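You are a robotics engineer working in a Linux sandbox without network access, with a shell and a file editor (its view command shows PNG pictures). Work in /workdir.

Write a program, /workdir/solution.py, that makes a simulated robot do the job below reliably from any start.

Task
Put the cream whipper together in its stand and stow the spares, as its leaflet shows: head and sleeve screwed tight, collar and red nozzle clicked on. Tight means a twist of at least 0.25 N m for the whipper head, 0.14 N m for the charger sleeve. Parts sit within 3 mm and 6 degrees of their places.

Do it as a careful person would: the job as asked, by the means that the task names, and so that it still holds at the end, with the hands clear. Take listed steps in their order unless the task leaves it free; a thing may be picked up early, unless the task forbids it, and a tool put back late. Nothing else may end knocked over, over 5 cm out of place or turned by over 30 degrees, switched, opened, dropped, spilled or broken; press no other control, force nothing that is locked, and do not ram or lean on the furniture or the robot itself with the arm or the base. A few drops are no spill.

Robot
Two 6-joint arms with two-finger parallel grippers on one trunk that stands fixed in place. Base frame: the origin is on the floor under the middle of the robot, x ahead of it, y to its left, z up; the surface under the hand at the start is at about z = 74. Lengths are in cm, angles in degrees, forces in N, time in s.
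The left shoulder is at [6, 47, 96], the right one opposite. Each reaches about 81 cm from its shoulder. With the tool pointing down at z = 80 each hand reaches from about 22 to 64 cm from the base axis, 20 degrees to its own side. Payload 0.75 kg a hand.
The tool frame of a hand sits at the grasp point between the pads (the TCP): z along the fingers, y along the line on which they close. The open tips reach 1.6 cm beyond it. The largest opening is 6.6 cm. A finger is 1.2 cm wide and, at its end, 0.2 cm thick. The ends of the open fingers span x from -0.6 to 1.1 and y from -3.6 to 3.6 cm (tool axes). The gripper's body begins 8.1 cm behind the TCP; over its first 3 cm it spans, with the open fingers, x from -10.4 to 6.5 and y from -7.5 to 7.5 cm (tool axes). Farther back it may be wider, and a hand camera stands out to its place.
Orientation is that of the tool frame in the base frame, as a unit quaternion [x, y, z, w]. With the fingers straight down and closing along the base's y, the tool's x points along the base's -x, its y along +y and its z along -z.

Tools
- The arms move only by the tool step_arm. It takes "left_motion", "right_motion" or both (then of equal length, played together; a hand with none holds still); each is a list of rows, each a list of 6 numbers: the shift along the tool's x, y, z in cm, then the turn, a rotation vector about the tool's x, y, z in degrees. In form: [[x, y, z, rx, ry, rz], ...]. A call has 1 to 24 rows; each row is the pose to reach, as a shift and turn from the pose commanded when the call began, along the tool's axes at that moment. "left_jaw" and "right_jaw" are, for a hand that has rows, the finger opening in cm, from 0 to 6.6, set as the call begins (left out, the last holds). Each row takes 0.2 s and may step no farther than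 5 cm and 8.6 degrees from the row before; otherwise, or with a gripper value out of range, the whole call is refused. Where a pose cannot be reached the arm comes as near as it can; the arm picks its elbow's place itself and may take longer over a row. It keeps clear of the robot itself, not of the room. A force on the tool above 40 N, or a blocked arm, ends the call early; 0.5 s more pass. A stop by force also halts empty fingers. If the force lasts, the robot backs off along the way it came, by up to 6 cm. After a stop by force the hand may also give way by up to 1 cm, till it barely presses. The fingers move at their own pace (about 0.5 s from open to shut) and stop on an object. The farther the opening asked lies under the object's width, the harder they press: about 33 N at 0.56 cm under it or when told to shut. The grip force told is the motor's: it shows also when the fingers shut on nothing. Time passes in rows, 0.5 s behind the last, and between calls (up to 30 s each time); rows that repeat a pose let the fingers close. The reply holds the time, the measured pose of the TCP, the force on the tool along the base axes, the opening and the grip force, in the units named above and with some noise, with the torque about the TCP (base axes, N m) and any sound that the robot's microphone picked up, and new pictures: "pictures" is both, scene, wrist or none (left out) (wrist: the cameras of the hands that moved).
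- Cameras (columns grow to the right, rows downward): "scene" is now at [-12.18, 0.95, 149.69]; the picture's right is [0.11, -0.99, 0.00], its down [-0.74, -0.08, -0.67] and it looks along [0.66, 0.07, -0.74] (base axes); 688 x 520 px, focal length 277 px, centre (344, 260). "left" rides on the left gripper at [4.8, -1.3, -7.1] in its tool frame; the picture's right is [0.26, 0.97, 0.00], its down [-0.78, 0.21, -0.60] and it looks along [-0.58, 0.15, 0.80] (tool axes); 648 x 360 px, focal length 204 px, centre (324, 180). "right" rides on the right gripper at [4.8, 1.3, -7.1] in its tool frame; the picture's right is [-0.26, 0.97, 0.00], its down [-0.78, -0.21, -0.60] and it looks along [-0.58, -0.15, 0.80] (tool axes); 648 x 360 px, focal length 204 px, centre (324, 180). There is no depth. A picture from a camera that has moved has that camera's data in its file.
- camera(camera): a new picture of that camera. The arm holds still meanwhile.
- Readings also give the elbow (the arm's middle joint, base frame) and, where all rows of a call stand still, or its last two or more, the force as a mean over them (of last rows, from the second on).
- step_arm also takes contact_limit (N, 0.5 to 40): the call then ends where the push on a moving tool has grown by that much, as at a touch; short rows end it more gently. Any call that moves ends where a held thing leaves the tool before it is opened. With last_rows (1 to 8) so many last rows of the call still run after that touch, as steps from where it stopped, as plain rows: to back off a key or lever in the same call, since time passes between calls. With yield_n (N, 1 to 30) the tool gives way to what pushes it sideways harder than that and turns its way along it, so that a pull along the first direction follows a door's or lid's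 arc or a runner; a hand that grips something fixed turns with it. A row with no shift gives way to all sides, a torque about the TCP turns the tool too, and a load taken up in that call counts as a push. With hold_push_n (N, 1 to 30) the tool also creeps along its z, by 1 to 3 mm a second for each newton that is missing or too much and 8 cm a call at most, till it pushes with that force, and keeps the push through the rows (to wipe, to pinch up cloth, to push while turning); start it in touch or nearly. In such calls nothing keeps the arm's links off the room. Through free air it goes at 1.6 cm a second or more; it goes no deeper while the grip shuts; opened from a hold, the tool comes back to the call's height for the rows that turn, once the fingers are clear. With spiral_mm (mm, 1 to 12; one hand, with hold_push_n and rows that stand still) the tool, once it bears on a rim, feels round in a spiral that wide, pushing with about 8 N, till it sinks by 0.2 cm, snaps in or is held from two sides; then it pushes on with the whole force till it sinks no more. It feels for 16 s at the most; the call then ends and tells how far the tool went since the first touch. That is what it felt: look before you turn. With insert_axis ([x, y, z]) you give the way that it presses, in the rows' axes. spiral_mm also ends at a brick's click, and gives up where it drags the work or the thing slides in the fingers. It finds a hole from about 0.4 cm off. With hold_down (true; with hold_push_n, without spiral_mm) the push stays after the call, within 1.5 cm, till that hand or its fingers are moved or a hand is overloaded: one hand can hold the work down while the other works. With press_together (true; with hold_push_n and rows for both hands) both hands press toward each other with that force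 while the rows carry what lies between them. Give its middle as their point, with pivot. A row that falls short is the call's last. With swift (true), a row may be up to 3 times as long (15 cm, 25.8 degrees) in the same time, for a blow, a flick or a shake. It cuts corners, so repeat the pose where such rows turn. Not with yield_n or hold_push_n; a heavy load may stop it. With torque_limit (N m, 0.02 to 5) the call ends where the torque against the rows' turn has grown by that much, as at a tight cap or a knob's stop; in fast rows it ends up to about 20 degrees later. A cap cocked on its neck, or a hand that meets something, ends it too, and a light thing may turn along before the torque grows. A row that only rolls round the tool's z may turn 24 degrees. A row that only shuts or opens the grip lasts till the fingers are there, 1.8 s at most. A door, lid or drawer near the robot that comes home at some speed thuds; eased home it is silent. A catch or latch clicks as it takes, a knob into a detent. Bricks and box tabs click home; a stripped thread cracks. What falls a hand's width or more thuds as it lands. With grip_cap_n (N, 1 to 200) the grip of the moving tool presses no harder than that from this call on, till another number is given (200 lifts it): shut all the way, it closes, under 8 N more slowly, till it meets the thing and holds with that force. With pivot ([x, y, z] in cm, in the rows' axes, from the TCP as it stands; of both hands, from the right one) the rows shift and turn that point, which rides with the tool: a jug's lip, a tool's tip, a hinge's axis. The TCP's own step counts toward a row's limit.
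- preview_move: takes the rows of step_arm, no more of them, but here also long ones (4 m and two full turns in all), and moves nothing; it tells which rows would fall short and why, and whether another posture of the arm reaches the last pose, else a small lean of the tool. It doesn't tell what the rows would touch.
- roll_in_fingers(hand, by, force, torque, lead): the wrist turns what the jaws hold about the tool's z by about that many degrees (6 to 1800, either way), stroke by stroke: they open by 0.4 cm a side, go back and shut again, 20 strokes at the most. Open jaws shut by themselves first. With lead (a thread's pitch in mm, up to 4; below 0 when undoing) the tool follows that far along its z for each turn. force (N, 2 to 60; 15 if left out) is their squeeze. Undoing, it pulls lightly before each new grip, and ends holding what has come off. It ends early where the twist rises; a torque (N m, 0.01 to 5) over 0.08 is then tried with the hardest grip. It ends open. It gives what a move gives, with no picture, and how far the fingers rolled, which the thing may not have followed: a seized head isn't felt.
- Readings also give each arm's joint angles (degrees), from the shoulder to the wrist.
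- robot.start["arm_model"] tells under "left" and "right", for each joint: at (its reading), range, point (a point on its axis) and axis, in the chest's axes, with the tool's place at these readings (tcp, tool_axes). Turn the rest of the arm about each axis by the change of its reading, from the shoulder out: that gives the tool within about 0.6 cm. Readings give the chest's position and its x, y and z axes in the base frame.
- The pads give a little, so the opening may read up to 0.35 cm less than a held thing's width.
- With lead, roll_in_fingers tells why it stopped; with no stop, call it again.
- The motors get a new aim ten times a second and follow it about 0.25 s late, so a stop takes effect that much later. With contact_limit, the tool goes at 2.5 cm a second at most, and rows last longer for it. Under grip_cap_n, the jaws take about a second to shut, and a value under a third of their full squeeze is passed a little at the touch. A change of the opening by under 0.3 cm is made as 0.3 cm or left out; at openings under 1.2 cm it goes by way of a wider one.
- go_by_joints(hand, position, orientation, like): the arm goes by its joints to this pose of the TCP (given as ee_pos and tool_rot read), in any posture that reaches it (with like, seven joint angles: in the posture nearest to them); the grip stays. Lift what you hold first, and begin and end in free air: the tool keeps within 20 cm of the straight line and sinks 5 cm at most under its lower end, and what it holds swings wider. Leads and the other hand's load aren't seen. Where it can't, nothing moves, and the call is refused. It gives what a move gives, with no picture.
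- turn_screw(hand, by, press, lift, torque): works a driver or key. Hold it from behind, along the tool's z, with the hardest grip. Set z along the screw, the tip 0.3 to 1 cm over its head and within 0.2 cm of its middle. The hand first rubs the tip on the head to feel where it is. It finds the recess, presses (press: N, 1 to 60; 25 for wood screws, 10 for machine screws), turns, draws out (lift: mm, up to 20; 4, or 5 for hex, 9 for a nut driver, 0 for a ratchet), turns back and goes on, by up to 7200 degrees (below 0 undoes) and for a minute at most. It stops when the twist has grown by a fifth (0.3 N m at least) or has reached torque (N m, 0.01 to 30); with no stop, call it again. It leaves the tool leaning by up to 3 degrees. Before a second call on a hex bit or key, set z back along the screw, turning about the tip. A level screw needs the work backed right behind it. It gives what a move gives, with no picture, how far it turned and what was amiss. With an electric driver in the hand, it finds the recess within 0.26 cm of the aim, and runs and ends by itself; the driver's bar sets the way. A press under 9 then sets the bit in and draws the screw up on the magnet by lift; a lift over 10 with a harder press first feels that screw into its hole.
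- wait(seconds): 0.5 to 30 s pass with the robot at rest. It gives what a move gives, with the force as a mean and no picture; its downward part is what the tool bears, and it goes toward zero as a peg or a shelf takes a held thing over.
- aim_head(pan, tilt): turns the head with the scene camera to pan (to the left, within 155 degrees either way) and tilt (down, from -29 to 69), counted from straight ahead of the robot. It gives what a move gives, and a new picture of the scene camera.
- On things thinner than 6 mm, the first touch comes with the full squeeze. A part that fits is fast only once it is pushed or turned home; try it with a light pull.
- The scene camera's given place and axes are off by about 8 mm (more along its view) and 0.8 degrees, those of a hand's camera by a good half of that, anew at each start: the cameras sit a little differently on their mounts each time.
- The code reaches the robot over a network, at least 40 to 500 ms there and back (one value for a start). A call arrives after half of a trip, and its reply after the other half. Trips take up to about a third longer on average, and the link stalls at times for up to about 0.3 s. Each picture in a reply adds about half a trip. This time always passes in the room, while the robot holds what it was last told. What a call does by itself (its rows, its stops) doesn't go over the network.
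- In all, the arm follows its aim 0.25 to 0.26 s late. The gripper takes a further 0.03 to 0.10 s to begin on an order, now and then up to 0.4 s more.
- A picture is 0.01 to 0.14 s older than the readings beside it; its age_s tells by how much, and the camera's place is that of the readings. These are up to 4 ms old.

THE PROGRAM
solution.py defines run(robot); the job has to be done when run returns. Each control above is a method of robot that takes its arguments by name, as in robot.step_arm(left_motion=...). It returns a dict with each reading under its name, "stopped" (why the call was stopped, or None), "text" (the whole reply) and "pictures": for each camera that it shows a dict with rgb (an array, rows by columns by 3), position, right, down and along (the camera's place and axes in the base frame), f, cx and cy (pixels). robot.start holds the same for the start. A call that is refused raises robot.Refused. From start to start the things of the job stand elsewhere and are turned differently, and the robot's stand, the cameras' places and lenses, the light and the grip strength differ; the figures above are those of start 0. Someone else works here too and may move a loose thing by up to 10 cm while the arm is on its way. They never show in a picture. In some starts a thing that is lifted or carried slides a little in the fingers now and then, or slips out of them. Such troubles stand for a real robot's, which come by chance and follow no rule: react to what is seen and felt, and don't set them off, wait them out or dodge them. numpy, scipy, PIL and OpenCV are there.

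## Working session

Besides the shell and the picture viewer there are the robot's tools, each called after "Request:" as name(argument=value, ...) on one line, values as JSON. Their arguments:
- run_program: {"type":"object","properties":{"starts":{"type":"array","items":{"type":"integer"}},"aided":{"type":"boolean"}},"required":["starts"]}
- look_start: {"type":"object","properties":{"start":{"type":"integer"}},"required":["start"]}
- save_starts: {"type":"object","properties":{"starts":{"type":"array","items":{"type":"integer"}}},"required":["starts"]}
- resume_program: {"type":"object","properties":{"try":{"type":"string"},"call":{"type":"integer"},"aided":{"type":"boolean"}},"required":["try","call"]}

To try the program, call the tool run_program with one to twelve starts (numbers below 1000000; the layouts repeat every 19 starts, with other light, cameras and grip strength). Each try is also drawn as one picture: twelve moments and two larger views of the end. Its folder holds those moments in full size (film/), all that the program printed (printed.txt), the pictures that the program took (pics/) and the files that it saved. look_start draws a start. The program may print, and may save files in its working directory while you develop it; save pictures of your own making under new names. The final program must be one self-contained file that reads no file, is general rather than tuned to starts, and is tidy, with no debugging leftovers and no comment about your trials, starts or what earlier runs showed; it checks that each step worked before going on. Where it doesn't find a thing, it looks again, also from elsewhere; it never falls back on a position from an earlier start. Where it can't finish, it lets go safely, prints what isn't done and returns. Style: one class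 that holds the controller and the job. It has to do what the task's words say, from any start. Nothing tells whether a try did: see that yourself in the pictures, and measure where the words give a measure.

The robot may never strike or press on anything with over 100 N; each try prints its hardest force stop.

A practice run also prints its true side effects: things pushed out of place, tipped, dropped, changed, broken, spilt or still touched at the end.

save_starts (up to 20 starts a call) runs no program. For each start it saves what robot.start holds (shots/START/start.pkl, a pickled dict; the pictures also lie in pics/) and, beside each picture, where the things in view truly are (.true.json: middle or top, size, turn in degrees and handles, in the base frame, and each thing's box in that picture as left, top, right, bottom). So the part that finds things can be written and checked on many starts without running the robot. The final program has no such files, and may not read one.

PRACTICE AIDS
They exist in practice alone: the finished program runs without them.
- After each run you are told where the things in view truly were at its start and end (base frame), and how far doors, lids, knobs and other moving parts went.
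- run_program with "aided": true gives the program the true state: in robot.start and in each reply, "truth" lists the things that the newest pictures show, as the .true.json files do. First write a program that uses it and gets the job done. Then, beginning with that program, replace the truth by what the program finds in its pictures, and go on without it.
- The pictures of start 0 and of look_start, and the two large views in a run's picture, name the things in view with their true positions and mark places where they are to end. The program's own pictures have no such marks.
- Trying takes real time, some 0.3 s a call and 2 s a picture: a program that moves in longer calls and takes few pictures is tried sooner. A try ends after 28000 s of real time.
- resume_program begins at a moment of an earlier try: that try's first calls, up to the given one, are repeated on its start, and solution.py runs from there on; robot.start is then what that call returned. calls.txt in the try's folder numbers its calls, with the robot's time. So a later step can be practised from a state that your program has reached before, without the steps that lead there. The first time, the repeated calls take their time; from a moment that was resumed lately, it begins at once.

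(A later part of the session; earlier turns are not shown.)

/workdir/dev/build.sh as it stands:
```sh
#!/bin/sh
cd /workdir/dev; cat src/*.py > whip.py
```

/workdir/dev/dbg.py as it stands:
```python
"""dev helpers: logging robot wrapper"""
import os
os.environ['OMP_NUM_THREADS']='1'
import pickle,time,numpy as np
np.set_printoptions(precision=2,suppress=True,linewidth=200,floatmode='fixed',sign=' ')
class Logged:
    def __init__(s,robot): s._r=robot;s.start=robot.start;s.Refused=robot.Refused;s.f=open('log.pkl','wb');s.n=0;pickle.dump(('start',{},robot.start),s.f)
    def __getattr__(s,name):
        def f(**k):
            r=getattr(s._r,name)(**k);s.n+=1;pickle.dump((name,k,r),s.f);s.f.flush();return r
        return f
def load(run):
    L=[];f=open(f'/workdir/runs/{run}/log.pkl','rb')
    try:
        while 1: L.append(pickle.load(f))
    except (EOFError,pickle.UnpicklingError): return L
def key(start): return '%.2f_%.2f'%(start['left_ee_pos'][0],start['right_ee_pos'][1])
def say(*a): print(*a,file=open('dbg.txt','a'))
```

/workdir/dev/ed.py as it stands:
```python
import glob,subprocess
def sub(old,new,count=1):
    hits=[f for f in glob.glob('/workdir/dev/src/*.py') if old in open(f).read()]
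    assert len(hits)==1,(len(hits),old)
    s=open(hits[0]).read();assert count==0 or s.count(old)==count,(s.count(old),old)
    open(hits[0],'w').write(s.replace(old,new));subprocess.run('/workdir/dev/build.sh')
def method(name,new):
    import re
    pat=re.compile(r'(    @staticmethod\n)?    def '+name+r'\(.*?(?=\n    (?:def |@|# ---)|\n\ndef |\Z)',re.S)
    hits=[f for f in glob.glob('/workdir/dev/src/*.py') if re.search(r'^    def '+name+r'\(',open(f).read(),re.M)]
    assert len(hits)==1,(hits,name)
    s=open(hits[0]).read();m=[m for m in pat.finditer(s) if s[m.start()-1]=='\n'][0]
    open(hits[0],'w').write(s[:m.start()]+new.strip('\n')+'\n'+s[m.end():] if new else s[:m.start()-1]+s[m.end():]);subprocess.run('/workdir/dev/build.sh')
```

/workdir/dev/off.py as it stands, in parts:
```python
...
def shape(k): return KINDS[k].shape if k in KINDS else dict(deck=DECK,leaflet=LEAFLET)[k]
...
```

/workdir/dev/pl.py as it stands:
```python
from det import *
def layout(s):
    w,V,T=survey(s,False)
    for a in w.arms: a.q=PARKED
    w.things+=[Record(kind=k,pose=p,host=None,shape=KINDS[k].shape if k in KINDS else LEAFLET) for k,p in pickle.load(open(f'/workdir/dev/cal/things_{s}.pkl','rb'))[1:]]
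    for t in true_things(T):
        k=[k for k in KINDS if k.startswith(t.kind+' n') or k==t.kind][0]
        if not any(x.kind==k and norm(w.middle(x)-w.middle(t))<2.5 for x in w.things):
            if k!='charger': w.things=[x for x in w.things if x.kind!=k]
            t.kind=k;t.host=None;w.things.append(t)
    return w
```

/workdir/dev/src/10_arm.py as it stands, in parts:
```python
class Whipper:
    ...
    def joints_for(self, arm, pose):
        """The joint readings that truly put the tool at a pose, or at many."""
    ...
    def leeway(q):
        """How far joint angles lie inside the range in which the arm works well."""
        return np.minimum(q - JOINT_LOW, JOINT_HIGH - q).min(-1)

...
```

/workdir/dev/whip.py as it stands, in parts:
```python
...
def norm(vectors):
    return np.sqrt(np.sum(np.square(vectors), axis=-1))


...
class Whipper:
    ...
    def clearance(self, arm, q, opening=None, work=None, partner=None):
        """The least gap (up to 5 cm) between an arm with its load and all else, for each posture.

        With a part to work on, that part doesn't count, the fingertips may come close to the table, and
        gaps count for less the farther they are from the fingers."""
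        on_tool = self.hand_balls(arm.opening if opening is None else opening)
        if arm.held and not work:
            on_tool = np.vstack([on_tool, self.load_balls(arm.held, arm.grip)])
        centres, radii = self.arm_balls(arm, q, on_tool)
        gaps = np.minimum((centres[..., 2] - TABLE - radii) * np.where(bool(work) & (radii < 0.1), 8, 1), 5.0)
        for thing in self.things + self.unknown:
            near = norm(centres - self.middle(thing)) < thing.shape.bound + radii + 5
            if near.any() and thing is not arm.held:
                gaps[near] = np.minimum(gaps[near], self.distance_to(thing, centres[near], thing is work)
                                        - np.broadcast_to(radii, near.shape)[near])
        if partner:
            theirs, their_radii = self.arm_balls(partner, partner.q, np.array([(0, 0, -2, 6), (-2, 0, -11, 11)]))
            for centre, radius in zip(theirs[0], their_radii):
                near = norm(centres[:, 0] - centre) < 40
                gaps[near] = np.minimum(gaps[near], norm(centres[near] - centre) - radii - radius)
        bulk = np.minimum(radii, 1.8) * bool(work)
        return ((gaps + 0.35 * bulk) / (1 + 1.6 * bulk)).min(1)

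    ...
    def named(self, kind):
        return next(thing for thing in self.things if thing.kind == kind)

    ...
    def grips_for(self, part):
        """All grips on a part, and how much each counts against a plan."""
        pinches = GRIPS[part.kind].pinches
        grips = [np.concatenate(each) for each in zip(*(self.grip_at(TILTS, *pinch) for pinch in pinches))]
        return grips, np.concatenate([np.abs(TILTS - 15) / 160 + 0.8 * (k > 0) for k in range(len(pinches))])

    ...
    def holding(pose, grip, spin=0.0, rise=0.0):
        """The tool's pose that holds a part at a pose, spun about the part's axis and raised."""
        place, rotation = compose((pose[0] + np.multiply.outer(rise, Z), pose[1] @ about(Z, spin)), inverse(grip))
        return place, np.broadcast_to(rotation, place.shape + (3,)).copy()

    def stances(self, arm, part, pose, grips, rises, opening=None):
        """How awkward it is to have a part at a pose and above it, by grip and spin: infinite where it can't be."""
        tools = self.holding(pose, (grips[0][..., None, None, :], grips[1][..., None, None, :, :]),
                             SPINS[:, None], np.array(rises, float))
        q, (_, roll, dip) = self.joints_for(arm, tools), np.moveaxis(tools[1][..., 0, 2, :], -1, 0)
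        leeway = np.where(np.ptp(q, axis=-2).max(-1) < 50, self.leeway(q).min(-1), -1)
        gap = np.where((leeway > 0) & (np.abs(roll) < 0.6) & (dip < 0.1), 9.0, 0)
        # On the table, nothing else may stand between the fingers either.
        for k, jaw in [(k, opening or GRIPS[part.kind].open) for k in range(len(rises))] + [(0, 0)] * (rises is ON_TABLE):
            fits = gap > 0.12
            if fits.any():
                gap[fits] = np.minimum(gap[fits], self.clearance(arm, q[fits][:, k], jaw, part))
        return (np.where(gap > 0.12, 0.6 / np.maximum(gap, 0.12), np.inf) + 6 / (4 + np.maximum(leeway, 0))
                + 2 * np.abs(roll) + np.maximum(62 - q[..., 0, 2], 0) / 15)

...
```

```bash
cd /workdir && ./py - <<'E'
from ed import *
sub('''        # On the table, nothing else may stand between the fingers either.
        for k, jaw in [(k, opening or GRIPS[part.kind].open) for k in range(len(rises))] + [(0, 0)] * (rises is ON_TABLE):
''','''        checks = [(k, opening or GRIPS[part.kind].open) for k in range(len(rises))]
        if rises is ON_TABLE and not part.shape.knobs:
            checks.append((0, 0))  # Nothing else may stand between the fingers.
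        for k, jaw in checks:
''')
E
./py - <<'E'
from pl import *
w=layout(36);t=w.named('collar');print(t.pose,[(x.kind,x.pose[0]) for x in w.things if norm(x.pose[0]-t.pose[0])<35])
a=w.arms[0];g,_=w.grips_for(t)
tools=w.holding(t.pose,(g[0][...,None,None,:],g[1][...,None,None,:,:]),SPINS[:,None],np.array([0,1.5,3.]))
q=w.joints_for(a,tools);le=w.leeway(q).min(-1);R=tools[1][...,0,2,:]
ok=(R[...,2]<.1)&(np.abs(R[...,1])<.9)
for k in np.argsort(-np.where(ok,le,-99),axis=None)[:400:16]:
    i,j=np.unravel_index(k,le.shape);print(i,j,'%.1f'%le[i,j],R[i,j],q[i,j,0].round(),w.clearance(a,q[i,j],2.9,t))
E
```

```text
(array([ 70.19,  38.83,  75.00]), array([[ 0.00, -0.69,  0.72],
       [ 0.00,  0.72,  0.69],
       [-1.00,  0.00,  0.00]])) [('leaflet', array([ 67.47,  14.55,  87.68])), ('stand', array([ 49.66,  16.09,  74.02])), ('flask', array([ 47.55,  37.08,  74.00])), ('collar', array([ 70.19,  38.83,  75.00]))]
35 12 11.9 [ 0.17  0.87 -0.47] [   0.00   56.00   84.00  134.00   27.00  112.00] [-4.94  0.18  0.58]
32 14 10.8 [ 0.59  0.64 -0.49] [  15.00   57.00   80.00 -115.00   29.00    3.00] [-3.70 -1.54 -1.29]
4 16 9.7 [ 0.32  0.34 -0.88] [   8.00   58.00   58.00   -6.00   35.00 -119.00] [-1.12 -0.72 -0.58]
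1 16 8.3 [ 0.72  0.34 -0.60] [ 17.00  60.00  68.00 -76.00  34.00 -48.00] [-2.42 -2.42 -2.42]
3 17 6.5 [ 0.49  0.17 -0.85] [  13.00   61.00   53.00  -28.00   44.00 -103.00] [-1.85 -1.85 -1.85]
31 13 5.9 [ 0.56  0.77 -0.32] [  17.00   62.00   78.00 -122.00   43.00   20.00] [-7.65 -1.79 -1.46]
5 13 4.8 [ 0.11  0.77 -0.63] [ -2.00  57.00  74.00  82.00  26.00 159.00] [-4.94  0.81  0.93]
24 33 2.9 [-0.00 -0.50 -0.87] [-1.00 65.00 44.00 28.00 51.00 31.00] [-1.86  0.40  0.40]
3 15 1.7 [ 0.43  0.50 -0.75] [  9.00  54.00  73.00 -33.00  14.00 -87.00] [-3.15 -0.63 -0.63]
61 0 -0.3 [-0.87  0.00 -0.50] [ 21.00  68.00  53.00 -72.00  54.00 110.00] [-2.76 -3.12 -3.32]
3 18 -1.7 [ 0.50  0.00 -0.87] [  14.00   70.00   35.00  -28.00   61.00 -110.00] [-2.38 -2.38 -2.38]
31 19 -5.4 [ 0.85 -0.17 -0.49] [ 22.00  73.00  44.00 -68.00  61.00 -84.00] [-2.99 -3.14 -3.38]
29 32 -9.2 [-0.59 -0.64 -0.49] [  14.00   57.00   80.00 -115.00   28.00 -177.00] [-4.68 -1.50 -1.38]
56 0 -10.9 [-0.17  0.00 -0.98] [ 9.00 79.00 11.00 -7.00 83.00 54.00] [-1.01 -1.01 -0.98]
38 17 -11.1 [-0.17  0.17 -0.97] [   2.00   79.00   11.00   15.00   89.00 -134.00] [-0.00 -0.00 -0.00]
53 0 -11.8 [ 0.34  0.00 -0.94] [   1.00   80.00   11.00   16.00  102.00   48.00] [ 0.01  0.02  0.09]
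38 16 -12.0 [-0.16  0.34 -0.93] [  -0.00   80.00   11.00   23.00   82.00 -139.00] [ 0.36  0.36  0.36]
39 12 -12.4 [-0.17  0.87 -0.47] [-10.00  80.00  29.00  67.00  70.00 179.00] [-4.94  0.18  0.59]
40 19 -12.9 [-0.49 -0.17 -0.85] [   2.00   81.00   11.00   17.00  114.00 -127.00] [ 0.08  0.16  0.27]
36 21 -13.2 [ 0.15 -0.50 -0.85] [  14.00   81.00   11.00  -24.00  106.00 -127.00] [-0.59 -0.57 -0.57]
9 20 -13.7 [-0.47 -0.34 -0.81] [   3.00   82.00   11.00   12.00  120.00 -123.00] [ 0.01  0.12  0.26]
39 15 -14.1 [-0.30  0.50 -0.81] [  -5.00   82.00   11.00   37.00   84.00 -148.00] [ 0.01  1.08  1.08]
54 4 -14.5 [ 0.13  0.64 -0.75] [ 10.00  83.00  11.00 -15.00 124.00  54.00] [ 0.08  0.20  0.20]
25 4 -14.8 [-0.13  0.64 -0.75] [ 15.00  83.00  11.00 -30.00 113.00  50.00] [-0.45 -0.46 -0.46]
20 2 -15.3 [ 0.60  0.34 -0.72] [   1.00   83.00   11.00   21.00  125.00   59.00] [ 0.29  0.39  0.51]
```

```bash
cd /workdir && ./py - <<'E'
from ed import *
sub('''        gaps = np.minimum((centres[..., 2] - TABLE - radii) * np.where(bool(work) & (radii < 0.1), 8, 1), 5.0)
''','''        gaps = centres[..., 2] - TABLE - radii
        gaps = np.minimum(np.where(bool(work) & (radii < 0.1), np.maximum(8 * gaps, 0.14 + 0.3 * gaps), gaps), 5.0)
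''')
sub("the fingertips may come close to the table","the fingertips may graze the table")
E
./py dev/pl2.py 36 31 28 & ./py dev/pl2.py 37 24 25; wait
```

```text
17 fla:l10/1 sea:l0/2 hea:l20/2[l0 160] pin:l40/4 col:l-90/11 red:l90/8 cha:l20/1 sle:r-40S0/7>l20/1[l0 160] whi:l40/5 blu:l10/2 cha:l50/2 cha:l30/2 cha:r50/4 49s
18 fla:l20/1 sea:l0/2 hea:l20/2[l0 160] pin:r140S90/14>l80/4 col:l80/3 red:r110S105/7>l90/4 cha:l20/1 sle:r-50S0/5>l20/1[l10 160] whi:l20/2 blu:l20/2 cha:l40/2 cha:r60/3 cha:r40/2 58s
5 fla:l20/1 sea:l10/3 hea:l20/2[l10 160] pin:l30/3 col:l70/2 red:r80/3 cha:l40/2 sle:l50/4[l20 130] whi:r30/4 blu:r30/3 cha:r50/3 cha:r40/2 cha:r40/2 24s
12 fla:l20/1 sea:l0/3 hea:l10/2[l0 160] pin:(cha)r10S0/23>r140S90/10>l90/3 col:r70/5 red:l-90/5 cha:l20/1 sle:r-50S0/8>l20/1[l10 160] whi:r40/4 blu:l20/2 cha:l50/2 cha:l40/2 cha:r40/2 48s
6 fla:l20/1 sea:l0/2 hea:l20/2[l0 160] pin:r-30/7 col:l-70/3 red:l-70/3 cha:l50/2 sle:r-80/3[l0 160] whi:r20/2 blu:l40/3 cha:r40/2 cha:r30/2 cha:r20/1 28s
9 fla:l30/1 sea:l20/3 hea:l30/2[r20 160] pin:r140S90/15>l70/6 col:l90/3 red:l90/4 cha:r30/1 sle:r80/5[r30 140] whi:l20/3 blu:l10/2 cha:l40/2 cha:l20/1 cha:r40/6 34s
```

```bash
cd /workdir && cat solution.py && cat dev/build.sh && ls runs | tail -8 && wc -l dev/whip.py && df -h /workdir | tail -1
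```

```text
import sys;sys.path.insert(0,'/workdir/dev')
from runner import *
def run(robot): main(robot)
#!/bin/sh
cd /workdir/dev; cat src/*.py > whip.py
035_start44
035_start49
036_start45
036_start46
036_start47
036_start48
036_start50
036_start52
1742 dev/whip.py
/dev/vda        252G  4.5G   77G   6% /
```

```bash
cd /workdir && cat dev/runner.py && cat dev/judge.py && cat dev/lg
```

```text
"""dev harness: logs, checkpoints, truth comparison"""
from dbg import *
from whip import *
import whip,json,traceback,resource
NM={'brown bottle':'cacao','yellow bottle':'banana','blue bottle':'curacao','clear bottle':'rum','charger':'cream charger'}
def number(): return int(os.getcwd().split('start')[-1].split('_')[0])
def things_of(r):
    t=r.get('truth',[]);return t['things'] if isinstance(t,dict) else t
def true_mid(t):
    p=np.array(t['centre'],float);R=about(Z,t['yaw'])@about(Y,t['tilt'])
    if 'head' in t['name']: p=p-R[:,1]*.93
    if 'nozzle' in t['name']: p=p+R[:,2]*.185
    return p
def brief(x):
    if isinstance(x,Record): return getattr(x,'kind',None) or getattr(x,'name',None) or ('cost %.1f %s tilt %d spin %d stop %s'%(x.cost,x.arm.name,round(turn_of(x.grip[1]@DOWN)[1]),x.spin,x.stopover and (x.stopover[0],x.stopover[1][:,2])) if hasattr(x,'stopover') else 'rec')
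    if isinstance(x,(bool,np.bool_,str,int,type(None))): return str(x)
    if isinstance(x,float): return '%.2f'%x
    if isinstance(x,np.ndarray) and x.size<7: return str(x)
    return '.'
class Dev(Whipper):
    depth=0;base=0;npic=0
    def no(s): return s.base+s.robot.n
    def log(s,*a): say('%4d %4.0f'%(s.no(),s.reply['t'])+'  '*s.depth,*a)
    def call(s,c,**k):
        r=super().call(c,**k)
        extra=[l[:200] for l in r['text'].split('\n') if not l.startswith(('t:','left_','right_','chest','head pan')) and 'joints allow' not in l and 'stops so far' not in l]
        if c=='step_arm' and (extra or r['stopped']): s.log('   !!',r['stopped'] or '',*extra)
        return r
    def look(s,arm=None):
        v=super().look(arm);v.truth=s.truth=things_of(s.robot.last);v.no=s.no()
        v.things=[(t.kind,t.pose) for t in s.things];v.held=[(a.held.kind,a.grip,compose(s.tool(a),a.grip)) for a in s.arms if a.held];v.why=[f.name for f in traceback.extract_stack() if f.name not in('f',)][-6:-1]
        pickle.dump(v,open('views.pkl','ab'))
        for a in s.arms:
            if a.held: s.versus(Record(kind=a.held.kind,shape=a.held.shape,pose=compose(s.tool(a),a.grip)),'held')
        return v
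    def versus(s,t,tag='',truth=None):
        c=[x for x in (truth or getattr(s,'truth',[])) if NM.get(t.kind,t.kind) in x['name']];m=s.middle(t);tilt=angle_between(t.pose[1][:,2],Z)
        yaw=heading(t.pose[1][:,2 if 20<tilt<160 else 0]);txt=''
        if c: x=min(c,key=lambda x:norm(true_mid(x)-m));txt='true-belief %s yaw %.0f tilt %.0f'%(true_mid(x)-m,x['yaw'],x['tilt'])
        s.log('   =',tag,t.kind,m,'yaw %.0f tilt %.0f'%(yaw,tilt),txt)
    def peek(s,*things,cam='scene'):
        if 'truth' in s.robot.start:
            T=things_of(s.robot.camera(camera=cam))
            for t in things: s.versus(t,'PEEK',T)
    def save(s,name):
        pickle.dump({k:v for k,v in s.__dict__.items() if k not in('robot','reply')}|dict(base=s.no()),open('ck_%s.pkl'%name,'wb'));s.log('CHECKPOINT',name,'cpu %.0f'%time.process_time(),'mem %d'%(resource.getrusage(0).ru_maxrss/1e3))
    def take_stock(s):
        if s.base: return
        s.alltruth=[];super().take_stock()
        T=[t for v in views('.') for t in v.truth]+things_of(s.robot.start)
        for t in s.things[1:]: s.versus(t,'%.2f'%getattr(t,'score',0),T)
    def do(s,step):
        if step.number<getattr(s,'at_step',0): return
        if step.number>OPT.get('last',99): raise SystemExit
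        s.at_step=step.number
        if not os.path.exists('ck_%d.pkl'%step.number): s.save(step.number)
        try: super().do(step)
        except RuntimeError as e: s.log('TROUBLE',e);raise
        s.peek(s.mounted[step.number],s.named(step.host))
    def refit(s,t,V,r):
        p=t.pose[0];ok=super().refit(t,V,r);s.versus(t,'refit %s moved %s'%(ok,t.pose[0]-p));return ok
    def inspect(s,a,t):
        V=super().inspect(a,t);s.versus(t,'inspected');return V
    def best_of(s,t,V,poses,shifts,*k):
        r=super().best_of(t,V,poses,shifts,*k);s.scores=getattr(s,'scores',[])[-2:]+[round(float(r),2)];return r
    def has_slid(s,a,v):
        g=a.grip;r=super().has_slid(a,v);s.log('   slid?',a.held.kind,s.scores,r and (a.grip[0]-g[0],turn_of(a.grip[1]@g[1].T)));return r
    def match(s,t,V,sh):
        r=super().match(t,V,sh);s.last_match=(r.max(),sh[r.argmax()]);return r
    def is_home(s,p,st):
        r=super().is_home(p,st);s.log('   home %.2f of %.2f'%(s.last_match[0],KINDS[p.kind].score),s.last_match[1]);return r
    def mouth_signs(s,p,V):
        r=super().mouth_signs(p,V);s.log('   mouth',np.round(r,2));return r
    def twist(s,a,x):
        v=super().twist(a,x);s.tw=getattr(s,'tw',[])+['%.0f'%(100*v)];return v
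    def release(s,a,*k):
        if getattr(s,'tw',0): s.log('   z %.2f'%s.carried(a)[0][2],'jaw',a.opening,'twists',*s.tw);s.tw=[]
        return super().release(a,*k)
def traced(name):
    g=getattr(Dev,name)
    def f(s,*a,**k):
        quiet=name in('lower','shut','is_gone','plan','has_slid')
        if not quiet: s.log(name,*map(brief,a))
        s.depth+=1
        try: r=g(s,*a,**k)
        finally: s.depth-=1
        if name in('lower','shut'): s.log(name,*map(brief,a),'->',brief(r),'F',s.reply[a[0].name+'_force'],'jaw',a[0].opening)
        elif name in('plan','is_home','tighten','press') or quiet and r: s.log(name,*map(brief,a),'->',brief(r))
        return r
    setattr(Dev,name,f)
for n in 'pick insert press screw set_down search recover lower shut is_gone plan inspect_seat has_slid is_home tighten run_down retrieve hindrance'.split():
    if hasattr(Dev,n): traced(n)
def views(run):
    L=[];f=open((run if run=='.' else f'/workdir/runs/{run}')+'/views.pkl','rb')
    try:
        while 1: L.append(pickle.load(f))
    except (EOFError,pickle.UnpicklingError): return L
class Light:
    def __init__(s,robot): s._r=robot;s.start=robot.start;s.Refused=robot.Refused;s.f=open('log.pkl','wb');s.n=0;pickle.dump(('start',{},robot.start),s.f)
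    def __getattr__(s,name):
        def f(**k):
            r=s.last=getattr(s._r,name)(**k);s.n+=1;pickle.dump((name,k,{a:b for a,b in r.items() if a!='pictures'}),s.f);s.f.flush();return r
        return f
OPT={}
def main(robot,cls=Dev,**opt):
    OPT.update(opt);w=cls(Light(robot))
    if robot.start['t']>1:
        run,name=opt['resume'][number()];w.__dict__.update(pickle.load(open(f'/workdir/runs/{run}/ck_{name}.pkl','rb')));w.depth=0
        for t in w.things:
            if t.kind in KINDS: t.shape=KINDS[t.kind].shape
    try: w.work()
    except SystemExit: pass
    except Exception: say(traceback.format_exc())
    w.save('end')
"""true end state of aided runs against the seats"""
from off import *
for run in runs(*sys.argv[1:]):
    L=load(run);txt=run;seen={}
    for n,(c,k,r) in enumerate(L):
        T=things_of(r)
        for st in STEPS:
            h=true_of(T,st.host)
            if h is None: continue
            R=about(Z,h['yaw']);foot=true_mid(h)-Z*{'stand':2.3,'flask':5.75,'head':2.6}[st.host];goal=foot+R@st.seat+Z*shape(st.kind).height/2
            t=true_of(T,st.kind,goal)
            if t is not None and norm(true_mid(t)-goal)<2.5: seen[st.number]=(true_mid(t)-goal,t['tilt'])
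    for st in STEPS: txt+=' %s '%st.kind[:3]+('%.1f/%.1f/%d'%(10*norm(seen[st.number][0][:2]),10*seen[st.number][0][2],seen[st.number][1]) if st.number in seen else '--')
    print(txt,[ (n,l) for n,(c,k,r) in enumerate(L) for l in r['text'].split('\n') if 'heard' in l])
#!/bin/sh
# lg run from-call to-call [grep -v]
awk -v a=$2 -v b=$3 '($1+0>=a && $1+0<=b)' /workdir/runs/$1/dbg.txt | sed 's/  */ /g; s/true-belief/t-b/; s/\[ /[/g' | grep -v "${4:-CHECKP}" | cut -c1-210
```

Request:
run_program(starts=[55,66,56,69,62,63], aided=true)

```text
start 55: the program ran to its end; ended at 723 s after 282 calls; force stops 0; side effects: none; picture: runs/037_start55/film.png
truly, at the start (base frame, cm): whipper stand middle [49.8, 15.9, 76.3], turned -77.0 degrees; whipper flask middle [47.9, 36.9, 79.7], turned 177.0 degrees; neck seal middle [36.1, 23.4, 74.5], turned -7.0 degrees; white nozzle middle [31.4, -19.4, 75.1], turned -46.0 degrees; blue nozzle middle [37.7, 6.2, 75.1], turned -55.0 degrees; cream charger middle [65.0, -14.3, 77.2], turned 92.0 degrees; cream charger middle [37.6, -2.2, 77.2], turned -168.0 degrees; cream charger middle [41.5, -3.9, 77.2], turned -113.0 degrees; cream charger middle [28.8, 13.5, 77.2], turned 173.0 degrees; whipper head middle [33.0, 43.7, 76.6], turned 87.0 degrees; valve collar middle [71.2, 39.8, 75.0], turned 44.0 degrees; red nozzle middle [48.9, -2.5, 74.8], turned -143.0 degrees; charger sleeve middle [62.4, -21.9, 75.5], turned -45.0 degrees; cacao liqueur bottle middle [44.0, -26.0, 82.0], turned -90.0 degrees; charger block middle [44.0, -12.0, 76.0], turned -90.0 degrees; blue curacao bottle middle [44.0, -34.5, 82.0], turned -90.0 degrees
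truly, at the end (base frame, cm): whipper stand middle [49.8, 15.9, 76.3], turned -77.0 degrees; whipper flask middle [47.9, 36.9, 79.7], turned 177.0 degrees; neck seal middle [36.1, 23.4, 74.5], turned -7.0 degrees; valve pin middle [55.7, 0.2, 74.8], turned -6.0 degrees; white nozzle middle [31.4, -19.4, 75.1], turned -46.0 degrees; blue nozzle middle [37.7, 6.2, 75.1], turned -55.0 degrees; cream charger middle [65.0, -14.3, 77.2], turned 92.0 degrees; cream charger middle [37.6, -2.2, 77.2], turned -168.0 degrees; cream charger middle [41.5, -3.9, 77.2], turned -113.0 degrees; cream charger middle [28.8, 13.5, 77.2], turned 173.0 degrees; whipper head middle [33.0, 43.7, 76.6], turned 87.0 degrees; valve collar middle [66.3, 44.5, 75.0], turned 81.0 degrees; red nozzle middle [48.9, -2.5, 74.8], turned -143.0 degrees; charger sleeve middle [62.4, -21.9, 75.5], turned -45.0 degrees; brass jigger middle [34.0, -34.5, 77.7], turned -90.0 degrees; blue curacao bottle middle [44.0, -34.5, 82.0], turned -90.0 degrees
Stopping, because the collar is nowhere to be seen. Not done: flask on stand, seal on flask, head on flask, pin on head, collar on head, red nozzle on head, charger on head, sleeve on head, white nozzle on stand, blue nozzle on stand, charger on stand, charger on stand, charger on stand.

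start 66: the program ran to its end; ended at 1531 s after 659 calls; force stops 0; side effects: none; picture: runs/037_start66/film.png
truly, at the start (base frame, cm): whipper stand middle [43.5, 4.2, 76.3], turned 83.0 degrees; whipper flask middle [32.9, 24.0, 79.7], turned -89.0 degrees; neck seal middle [40.9, 22.3, 74.5], turned -103.0 degrees; valve pin middle [40.2, -21.5, 74.8], turned -117.0 degrees; white nozzle middle [26.3, -4.4, 75.1], turned -163.0 degrees; blue nozzle middle [25.9, 18.4, 75.1], turned 157.0 degrees; cream charger middle [32.9, 15.7, 77.2], turned 147.0 degrees; cream charger middle [33.0, -28.3, 77.2], turned -100.0 degrees; cream charger middle [63.5, -23.3, 77.2], turned 24.0 degrees; cream charger middle [27.7, 4.2, 77.2], turned 114.0 degrees; whipper head middle [41.2, 42.1, 76.6], turned -5.0 degrees; valve collar middle [46.1, 30.4, 75.0], turned 15.0 degrees; red nozzle middle [47.2, 20.4, 74.8], turned -115.0 degrees; charger sleeve middle [51.3, -24.8, 75.5], turned -171.0 degrees; charger block middle [43.6, -15.3, 76.0], turned -85.0 degrees; cacao liqueur bottle middle [39.0, -31.0, 82.0], turned -90.0 degrees
truly, at the end (base frame, cm): whipper stand middle [35.7, 0.4, 76.3], turned 69.0 degrees; whipper flask middle [33.3, -5.6, 81.1], turned 18.0 degrees; white nozzle middle [26.3, -4.4, 75.1], turned -163.0 degrees; blue nozzle middle [25.9, 18.4, 75.1], turned 157.0 degrees; cream charger middle [32.9, 15.7, 77.2], turned 147.0 degrees; cream charger middle [33.0, -28.3, 77.2], turned -100.0 degrees; cream charger middle [41.4, 18.0, 77.2], turned 114.0 degrees; whipper head middle [33.0, -4.8, 88.2], turned 20.0 degrees; valve collar middle [31.6, -6.2, 89.6], turned 150.0 degrees; red nozzle middle [31.6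, -6.2, 91.4], turned 138.0 degrees; charger sleeve middle [34.6, -5.1, 92.4], turned -160.0 degrees; blue curacao bottle middle [39.0, -39.5, 82.0], turned -90.0 degrees; brass jigger middle [29.0, -39.5, 77.7], turned -90.0 degrees; cacao liqueur bottle middle [39.0, -31.0, 82.0], turned -90.0 degrees; banana liqueur bottle middle [48.0, -39.5, 82.0], turned -90.0 degrees; white rum bottle middle [48.0, -31.0, 82.0], turned -90.0 degrees
Trouble: the stand wasn't where it had been.
Trouble: no hand gets at the white nozzle.
Trouble: no hand gets at the white nozzle.
Trouble: no hand gets at the white nozzle.
Trouble: no hand gets at the white nozzle.
Trouble: no hand gets at the white nozzle.
Trouble: no hand gets at the white nozzle.
Trouble: no hand gets at the white nozzle.
Stopping, because no attempt succeeds. Not done: white nozzle on stand, blue nozzle on stand, charger on stand, charger on stand, charger on stand.

start 56: the program ran to its end; ended at 1876 s after 846 calls; force stops 0; side effects: none; picture: runs/037_start56/film.png
truly, at the start (base frame, cm): whipper stand middle [48.9, 12.3, 76.3], turned -89.0 degrees; whipper flask middle [39.2, 39.4, 79.7], turned 135.0 degrees; neck seal middle [30.0, 35.7, 74.5], turned -75.0 degrees; valve pin middle [46.5, -5.0, 74.8], turned -1.0 degrees; white nozzle middle [30.4, 23.6, 75.1], turned -138.0 degrees; blue nozzle middle [34.2, 18.8, 75.1], turned -122.0 degrees; cream charger middle [63.1, -12.7, 77.2], turned 174.0 degrees; cream charger middle [61.8, -17.2, 77.2], turned 42.0 degrees; cream charger middle [31.4, 6.1, 77.2], turned -160.0 degrees; cream charger middle [36.6, 0.8, 77.2], turned 157.0 degrees; whipper head middle [50.1, 41.4, 76.6], turned -140.0 degrees;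 valve collar middle [36.5, 8.5, 75.0], turned -3.0 degrees; red nozzle middle [33.2, -3.1, 74.8], turned 94.0 degrees; charger sleeve middle [36.7, -23.8, 75.5], turned 61.0 degrees; cacao liqueur bottle middle [44.0, -31.0, 82.0], turned -90.0 degrees; charger block middle [41.9, -11.2, 76.0], turned -84.0 degrees
truly, at the end (base frame, cm): whipper stand middle [48.9, 12.3, 76.3], turned -89.0 degrees; whipper flask middle [48.7, 18.8, 81.1], turned -62.0 degrees; white nozzle middle [46.4, 9.7, 76.5], turned 22.0 degrees; blue nozzle middle [46.4, 4.7, 76.5], turned 139.0 degrees; cream charger middle [51.6, 3.3, 78.6], turned 172.0 degrees; cream charger middle [51.6, 7.3, 78.6], turned 112.0 degrees; cream charger middle [51.5, 11.3, 78.7], turned -163.0 degrees; whipper head middle [48.6, 19.7, 88.2], turned 7.0 degrees; valve collar middle [47.0, 18.6, 89.6], turned -171.0 degrees; red nozzle middle [47.0, 18.6, 91.4], turned -160.0 degrees; charger sleeve middle [50.1, 18.9, 92.4], turned -21.0 degrees; brass jigger middle [34.0, -39.5, 77.7], turned -90.0 degrees; blue curacao bottle middle [44.0, -39.5, 82.0], turned -90.0 degrees; cacao liqueur bottle middle [44.0, -31.0, 82.0], turned -90.0 degrees; dust cover middle [33.0, -69.5, 77.0], turned -90.0 degrees; banana liqueur bottle middle [53.0, -39.5, 82.0], turned -90.0 degrees
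Trouble: the pin can't be placed in this grip.

start 69: the program ran to its end; ended at 1830 s after 862 calls; force stops 0; side effects: none; picture: runs/037_start69/film.png
truly, at the start (base frame, cm): whipper stand middle [50.8, 11.4, 76.3], turned -92.0 degrees; whipper flask middle [51.3, 31.7, 79.7], turned 6.0 degrees; neck seal middle [40.5, 20.8, 74.5], turned -103.0 degrees; valve pin middle [30.5, -23.8, 74.8], turned -95.0 degrees; white nozzle middle [55.1, -10.4, 75.1], turned 42.0 degrees; blue nozzle middle [38.8, 8.1, 75.1], turned 2.0 degrees; cream charger middle [35.1, -1.8, 77.2], turned 101.0 degrees; cream charger middle [43.0, -25.5, 77.2], turned -68.0 degrees; cream charger middle [30.3, -25.4, 77.2], turned 54.0 degrees; cream charger middle [29.9, -10.5, 77.2], turned -149.0 degrees; whipper head middle [37.2, 30.7, 76.6], turned 141.0 degrees; valve collar middle [49.7, -6.4, 75.0], turned -93.0 degrees; red nozzle middle [28.8, 30.4, 74.8], turned 139.0 degrees; charger sleeve middle [60.7, -26.0, 75.5], turned 169.0 degrees; charger block middle [38.5, -17.4, 76.0], turned -85.0 degrees; cacao liqueur bottle middle [44.0, -31.0, 82.0], turned -90.0 degrees
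truly, at the end (base frame, cm): whipper stand middle [50.8, 11.4, 76.3], turned -91.0 degrees; whipper flask middle [50.9, 18.0, 81.1], turned 86.0 degrees; white nozzle middle [48.1, 9.0, 76.5], turned 92.0 degrees; blue nozzle middle [48.0, 3.9, 76.5], turned -37.0 degrees; cream charger middle [53.1, 2.3, 78.6], turned 2.0 degrees; cream charger middle [53.2, 6.3, 78.6], turned -155.0 degrees; cream charger middle [53.3, 10.3, 78.6], turned -29.0 degrees; whipper head middle [50.7, 18.8, 88.2], turned 13.0 degrees; valve collar middle [49.2, 17.6, 89.6], turned -125.0 degrees; red nozzle middle [49.2, 17.6, 91.5], turned 140.0 degrees; charger sleeve middle [52.3, 18.3, 92.4], turned 173.0 degrees; brass jigger middle [34.0, -39.5, 77.7], turned -90.0 degrees; blue curacao bottle middle [44.0, -39.5, 82.0], turned -90.0 degrees; cacao liqueur bottle middle [44.0, -31.0, 82.0], turned -90.0 degrees; dust cover middle [33.0, -69.5, 77.0], turned -90.0 degrees; banana liqueur bottle middle [53.0, -39.5, 82.0], turned -90.0 degrees

start 62: the program ran to its end; ended at 1802 s after 753 calls; force stops 0; side effects: none; picture: runs/037_start62/film.png
truly, at the start (base frame, cm): whipper stand middle [51.3, 6.4, 76.3], turned -91.0 degrees; whipper flask middle [49.7, 25.1, 79.7], turned 136.0 degrees; neck seal middle [34.4, 18.4, 74.5], turned -25.0 degrees; valve pin middle [33.5, -8.4, 74.8], turned -166.0 degrees; white nozzle middle [54.2, -12.8, 75.1], turned 19.0 degrees; blue nozzle middle [40.0, -2.3, 75.1], turned -151.0 degrees; cream charger middle [42.5, 13.0, 77.2], turned -143.0 degrees; cream charger middle [44.7, -13.5, 77.2], turned -81.0 degrees; cream charger middle [27.1, -11.5, 77.2], turned -134.0 degrees; cream charger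 middle [65.1, -20.3, 78.2], turned 111.0 degrees; whipper head middle [36.1, 34.2, 76.6], turned -138.0 degrees; valve collar middle [31.0, 11.0, 75.0], turned 70.0 degrees; red nozzle middle [33.4, -27.8, 74.8], turned 85.0 degrees; charger sleeve middle [38.5, -15.6, 75.5], turned -96.0 degrees; cacao liqueur bottle middle [44.0, -36.0, 82.0], turned -90.0 degrees; white rum bottle middle [53.0, -36.0, 82.0], turned -90.0 degrees
truly, at the end (base frame, cm): whipper stand middle [51.2, 6.4, 76.3], turned -91.0 degrees; whipper flask middle [51.4, 12.9, 81.1], turned -81.0 degrees; white nozzle middle [48.6, 4.0, 76.5], turned -2.0 degrees; blue nozzle middle [48.5, -1.1, 76.5], turned -100.0 degrees; cream charger middle [53.7, 1.3, 78.7], turned -20.0 degrees; cream charger middle [53.9, 5.4, 78.6], turned 156.0 degrees; cream charger middle [53.6, -2.7, 78.6], turned -169.0 degrees; whipper head middle [51.0, 13.7, 88.2], turned 21.0 degrees; valve collar middle [49.7, 12.2, 89.6], turned 173.0 degrees; red nozzle middle [49.7, 12.3, 91.4], turned -114.0 degrees; charger sleeve middle [52.7, 13.4, 92.4], turned -171.0 degrees; brass jigger middle [34.0, -44.5, 77.7], turned -90.0 degrees; blue curacao bottle middle [44.0, -44.5, 82.0], turned -90.0 degrees; cacao liqueur bottle middle [44.0, -36.0, 82.0], turned -90.0 degrees; banana liqueur bottle middle [53.0, -44.5, 82.0], turned -90.0 degrees; white rum bottle middle [53.0, -36.0, 82.0], turned -90.0 degrees

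start 63: the program ran to its end; ended at 2014 s after 851 calls; force stops 3, the hardest at 41 N; side effects: none; picture: runs/037_start63/film.png
truly, at the start (base frame, cm): whipper stand middle [43.1, 5.8, 76.3], turned -89.0 degrees; whipper flask middle [51.8, 23.1, 79.7], turned -45.0 degrees; neck seal middle [54.3, 35.1, 74.5], turned -72.0 degrees; valve pin middle [37.3, -26.4, 74.8], turned -51.0 degrees; white nozzle middle [50.1, -14.1, 75.1], turned -60.0 degrees; blue nozzle middle [40.8, 20.4, 75.1], turned 19.0 degrees; cream charger middle [54.9, -14.8, 77.2], turned -107.0 degrees; cream charger middle [32.7, -30.9, 77.2], turned 142.0 degrees; cream charger middle [52.2, 10.7, 77.2], turned -130.0 degrees; cream charger middle [30.8, -20.8, 78.2], turned 110.0 degrees; whipper head middle [32.1, 28.4, 76.6], turned 11.0 degrees; valve collar middle [42.1, 29.2, 75.0], turned -83.0 degrees; red nozzle middle [32.9, 14.7, 74.8], turned -167.0 degrees; charger sleeve middle [33.0, -7.5, 75.5], turned -119.0 degrees; charger block middle [41.4, -20.7, 76.0], turned -89.0 degrees; cacao liqueur bottle middle [44.0, -36.0, 82.0], turned -90.0 degrees
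truly, at the end (base frame, cm): whipper stand middle [42.6, 24.3, 76.3], turned -86.0 degrees; whipper flask middle [52.0, 37.5, 77.0], turned 166.0 degrees; white nozzle middle [35.5, 20.5, 74.8], turned -112.0 degrees; blue nozzle middle [42.0, 17.6, 76.2], turned -9.0 degrees; cream charger middle [45.8, 15.6, 78.6], turned -16.0 degrees; cream charger middle [45.4, 19.5, 78.6], turned 93.0 degrees; cream charger middle [45.2, 23.5, 78.6], turned -141.0 degrees; whipper head middle [54.4, 44.3, 76.5], turned -14.0 degrees; charger sleeve middle [55.4, 48.3, 78.3], turned 166.0 degrees; brass jigger middle [34.0, -44.5, 77.7], turned -90.0 degrees; blue curacao bottle middle [44.0, -44.5, 82.0], turned -90.0 degrees; cacao liqueur bottle middle [44.0, -36.0, 82.0], turned -90.0 degrees; banana liqueur bottle middle [53.0, -44.5, 82.0], turned -90.0 degrees; white rum bottle middle [53.0, -36.0, 82.0], turned -90.0 degrees; dust cover middle [33.0, -74.5, 77.0], turned -90.0 degrees
Trouble: the stand wasn't where it had been.
```

```bash
cd /workdir && ./py dev/judge.py 037; grep -n "TROUBLE\|!!" runs/037_start63/dbg.txt | cut -c1-220 | head -40
```

```text
037_start55 fla -- sea -- hea -- pin -- col -- red -- cha -- sle -- whi -- blu -- cha -- cha -- cha -- []
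037_start56 fla 0.9/-0.5/0 sea 1.0/0.0/0 hea 0.3/0.5/0 pin 0.3/0.3/0 col 0.4/-0.0/0 red 0.4/0.5/1 cha 0.5/0.5/0 sle 0.9/0.0/0 whi 0.6/0.0/0 blu 0.4/0.0/0 cha 0.3/0.5/1 cha 0.3/-0.5/0 cha 0.6/-0.5/0 [(418, 'heard: snap'), (481, 'heard: snap')]
037_start62 fla 0.9/-0.5/0 sea 1.0/0.0/0 hea 1.0/0.5/0 pin 0.7/0.3/0 col 0.0/-0.0/0 red 1.0/0.5/0 cha 0.4/0.5/0 sle 0.4/0.0/0 whi 1.1/0.0/0 blu 0.4/0.0/0 cha 1.7/-0.5/0 cha 0.2/0.5/4 cha 0.4/-0.5/0 [(352, 'heard: snap'), (387, 'heard: snap')]
037_start63 fla 8.1/4.5/10 sea 0.0/0.0/0 hea 12.6/1.5/10 pin 1.0/0.3/0 col 1.6/1.0/10 red 4.3/0.5/10 cha 1.0/0.5/0 sle 6.0/-4.0/10 whi 0.2/0.0/0 blu 19.3/-5.3/105 cha 1.1/-0.5/0 cha 1.7/-0.5/0 cha 1.7/-0.5/0 [(382, 'heard: snap'), (417, 'heard: snap'), (686, 'heard: thud')]
037_start66 fla 1.0/-0.5/0 sea 1.4/0.0/0 hea 0.8/0.5/0 pin 0.9/0.3/0 col 1.0/-0.0/0 red 1.1/0.5/1 cha 1.2/0.5/0 sle 1.2/0.0/0 whi -- blu -- cha -- cha -- cha -- [(384, 'heard: snap'), (419, 'heard: snap')]
037_start69 fla 1.0/-0.5/0 sea 0.0/0.0/0 hea 1.1/0.5/0 pin 0.9/0.3/0 col 1.0/-0.0/0 red 1.0/1.5/0 cha 0.5/0.5/0 sle 0.9/0.0/0 whi 1.2/0.0/0 blu 0.7/0.0/0 cha 0.8/-0.5/0 cha 1.1/-0.5/0 cha 1.4/-0.5/0 [(438, 'heard: snap'), (475, 'heard: snap')]
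154: 382  873        !!  heard: snap
175: 417  950        !!  heard: snap
299: 674 1557        !! stopped in row 21 (left hand): the force on the tool passed its limit at 40 N (the readings are from after the stop); the commanded pose is now the measured one stopped in row 21 (left hand): the 
300: 675 1559        !! stopped in row 9 (left hand): the force on the tool passed its limit at 40 N (the readings are from after the stop); the commanded pose is now the measured one stopped in row 9 (left hand): the fo
301: 676 1561        !! stopped in row 8 (left hand): the force on the tool passed its limit at 41 N (the readings are from after the stop); the commanded pose is now the measured one stopped in row 8 (left hand): the fo
302: 686 1587        !!  heard: thud
303: 706 1637 TROUBLE the stand wasn't where it had been
```

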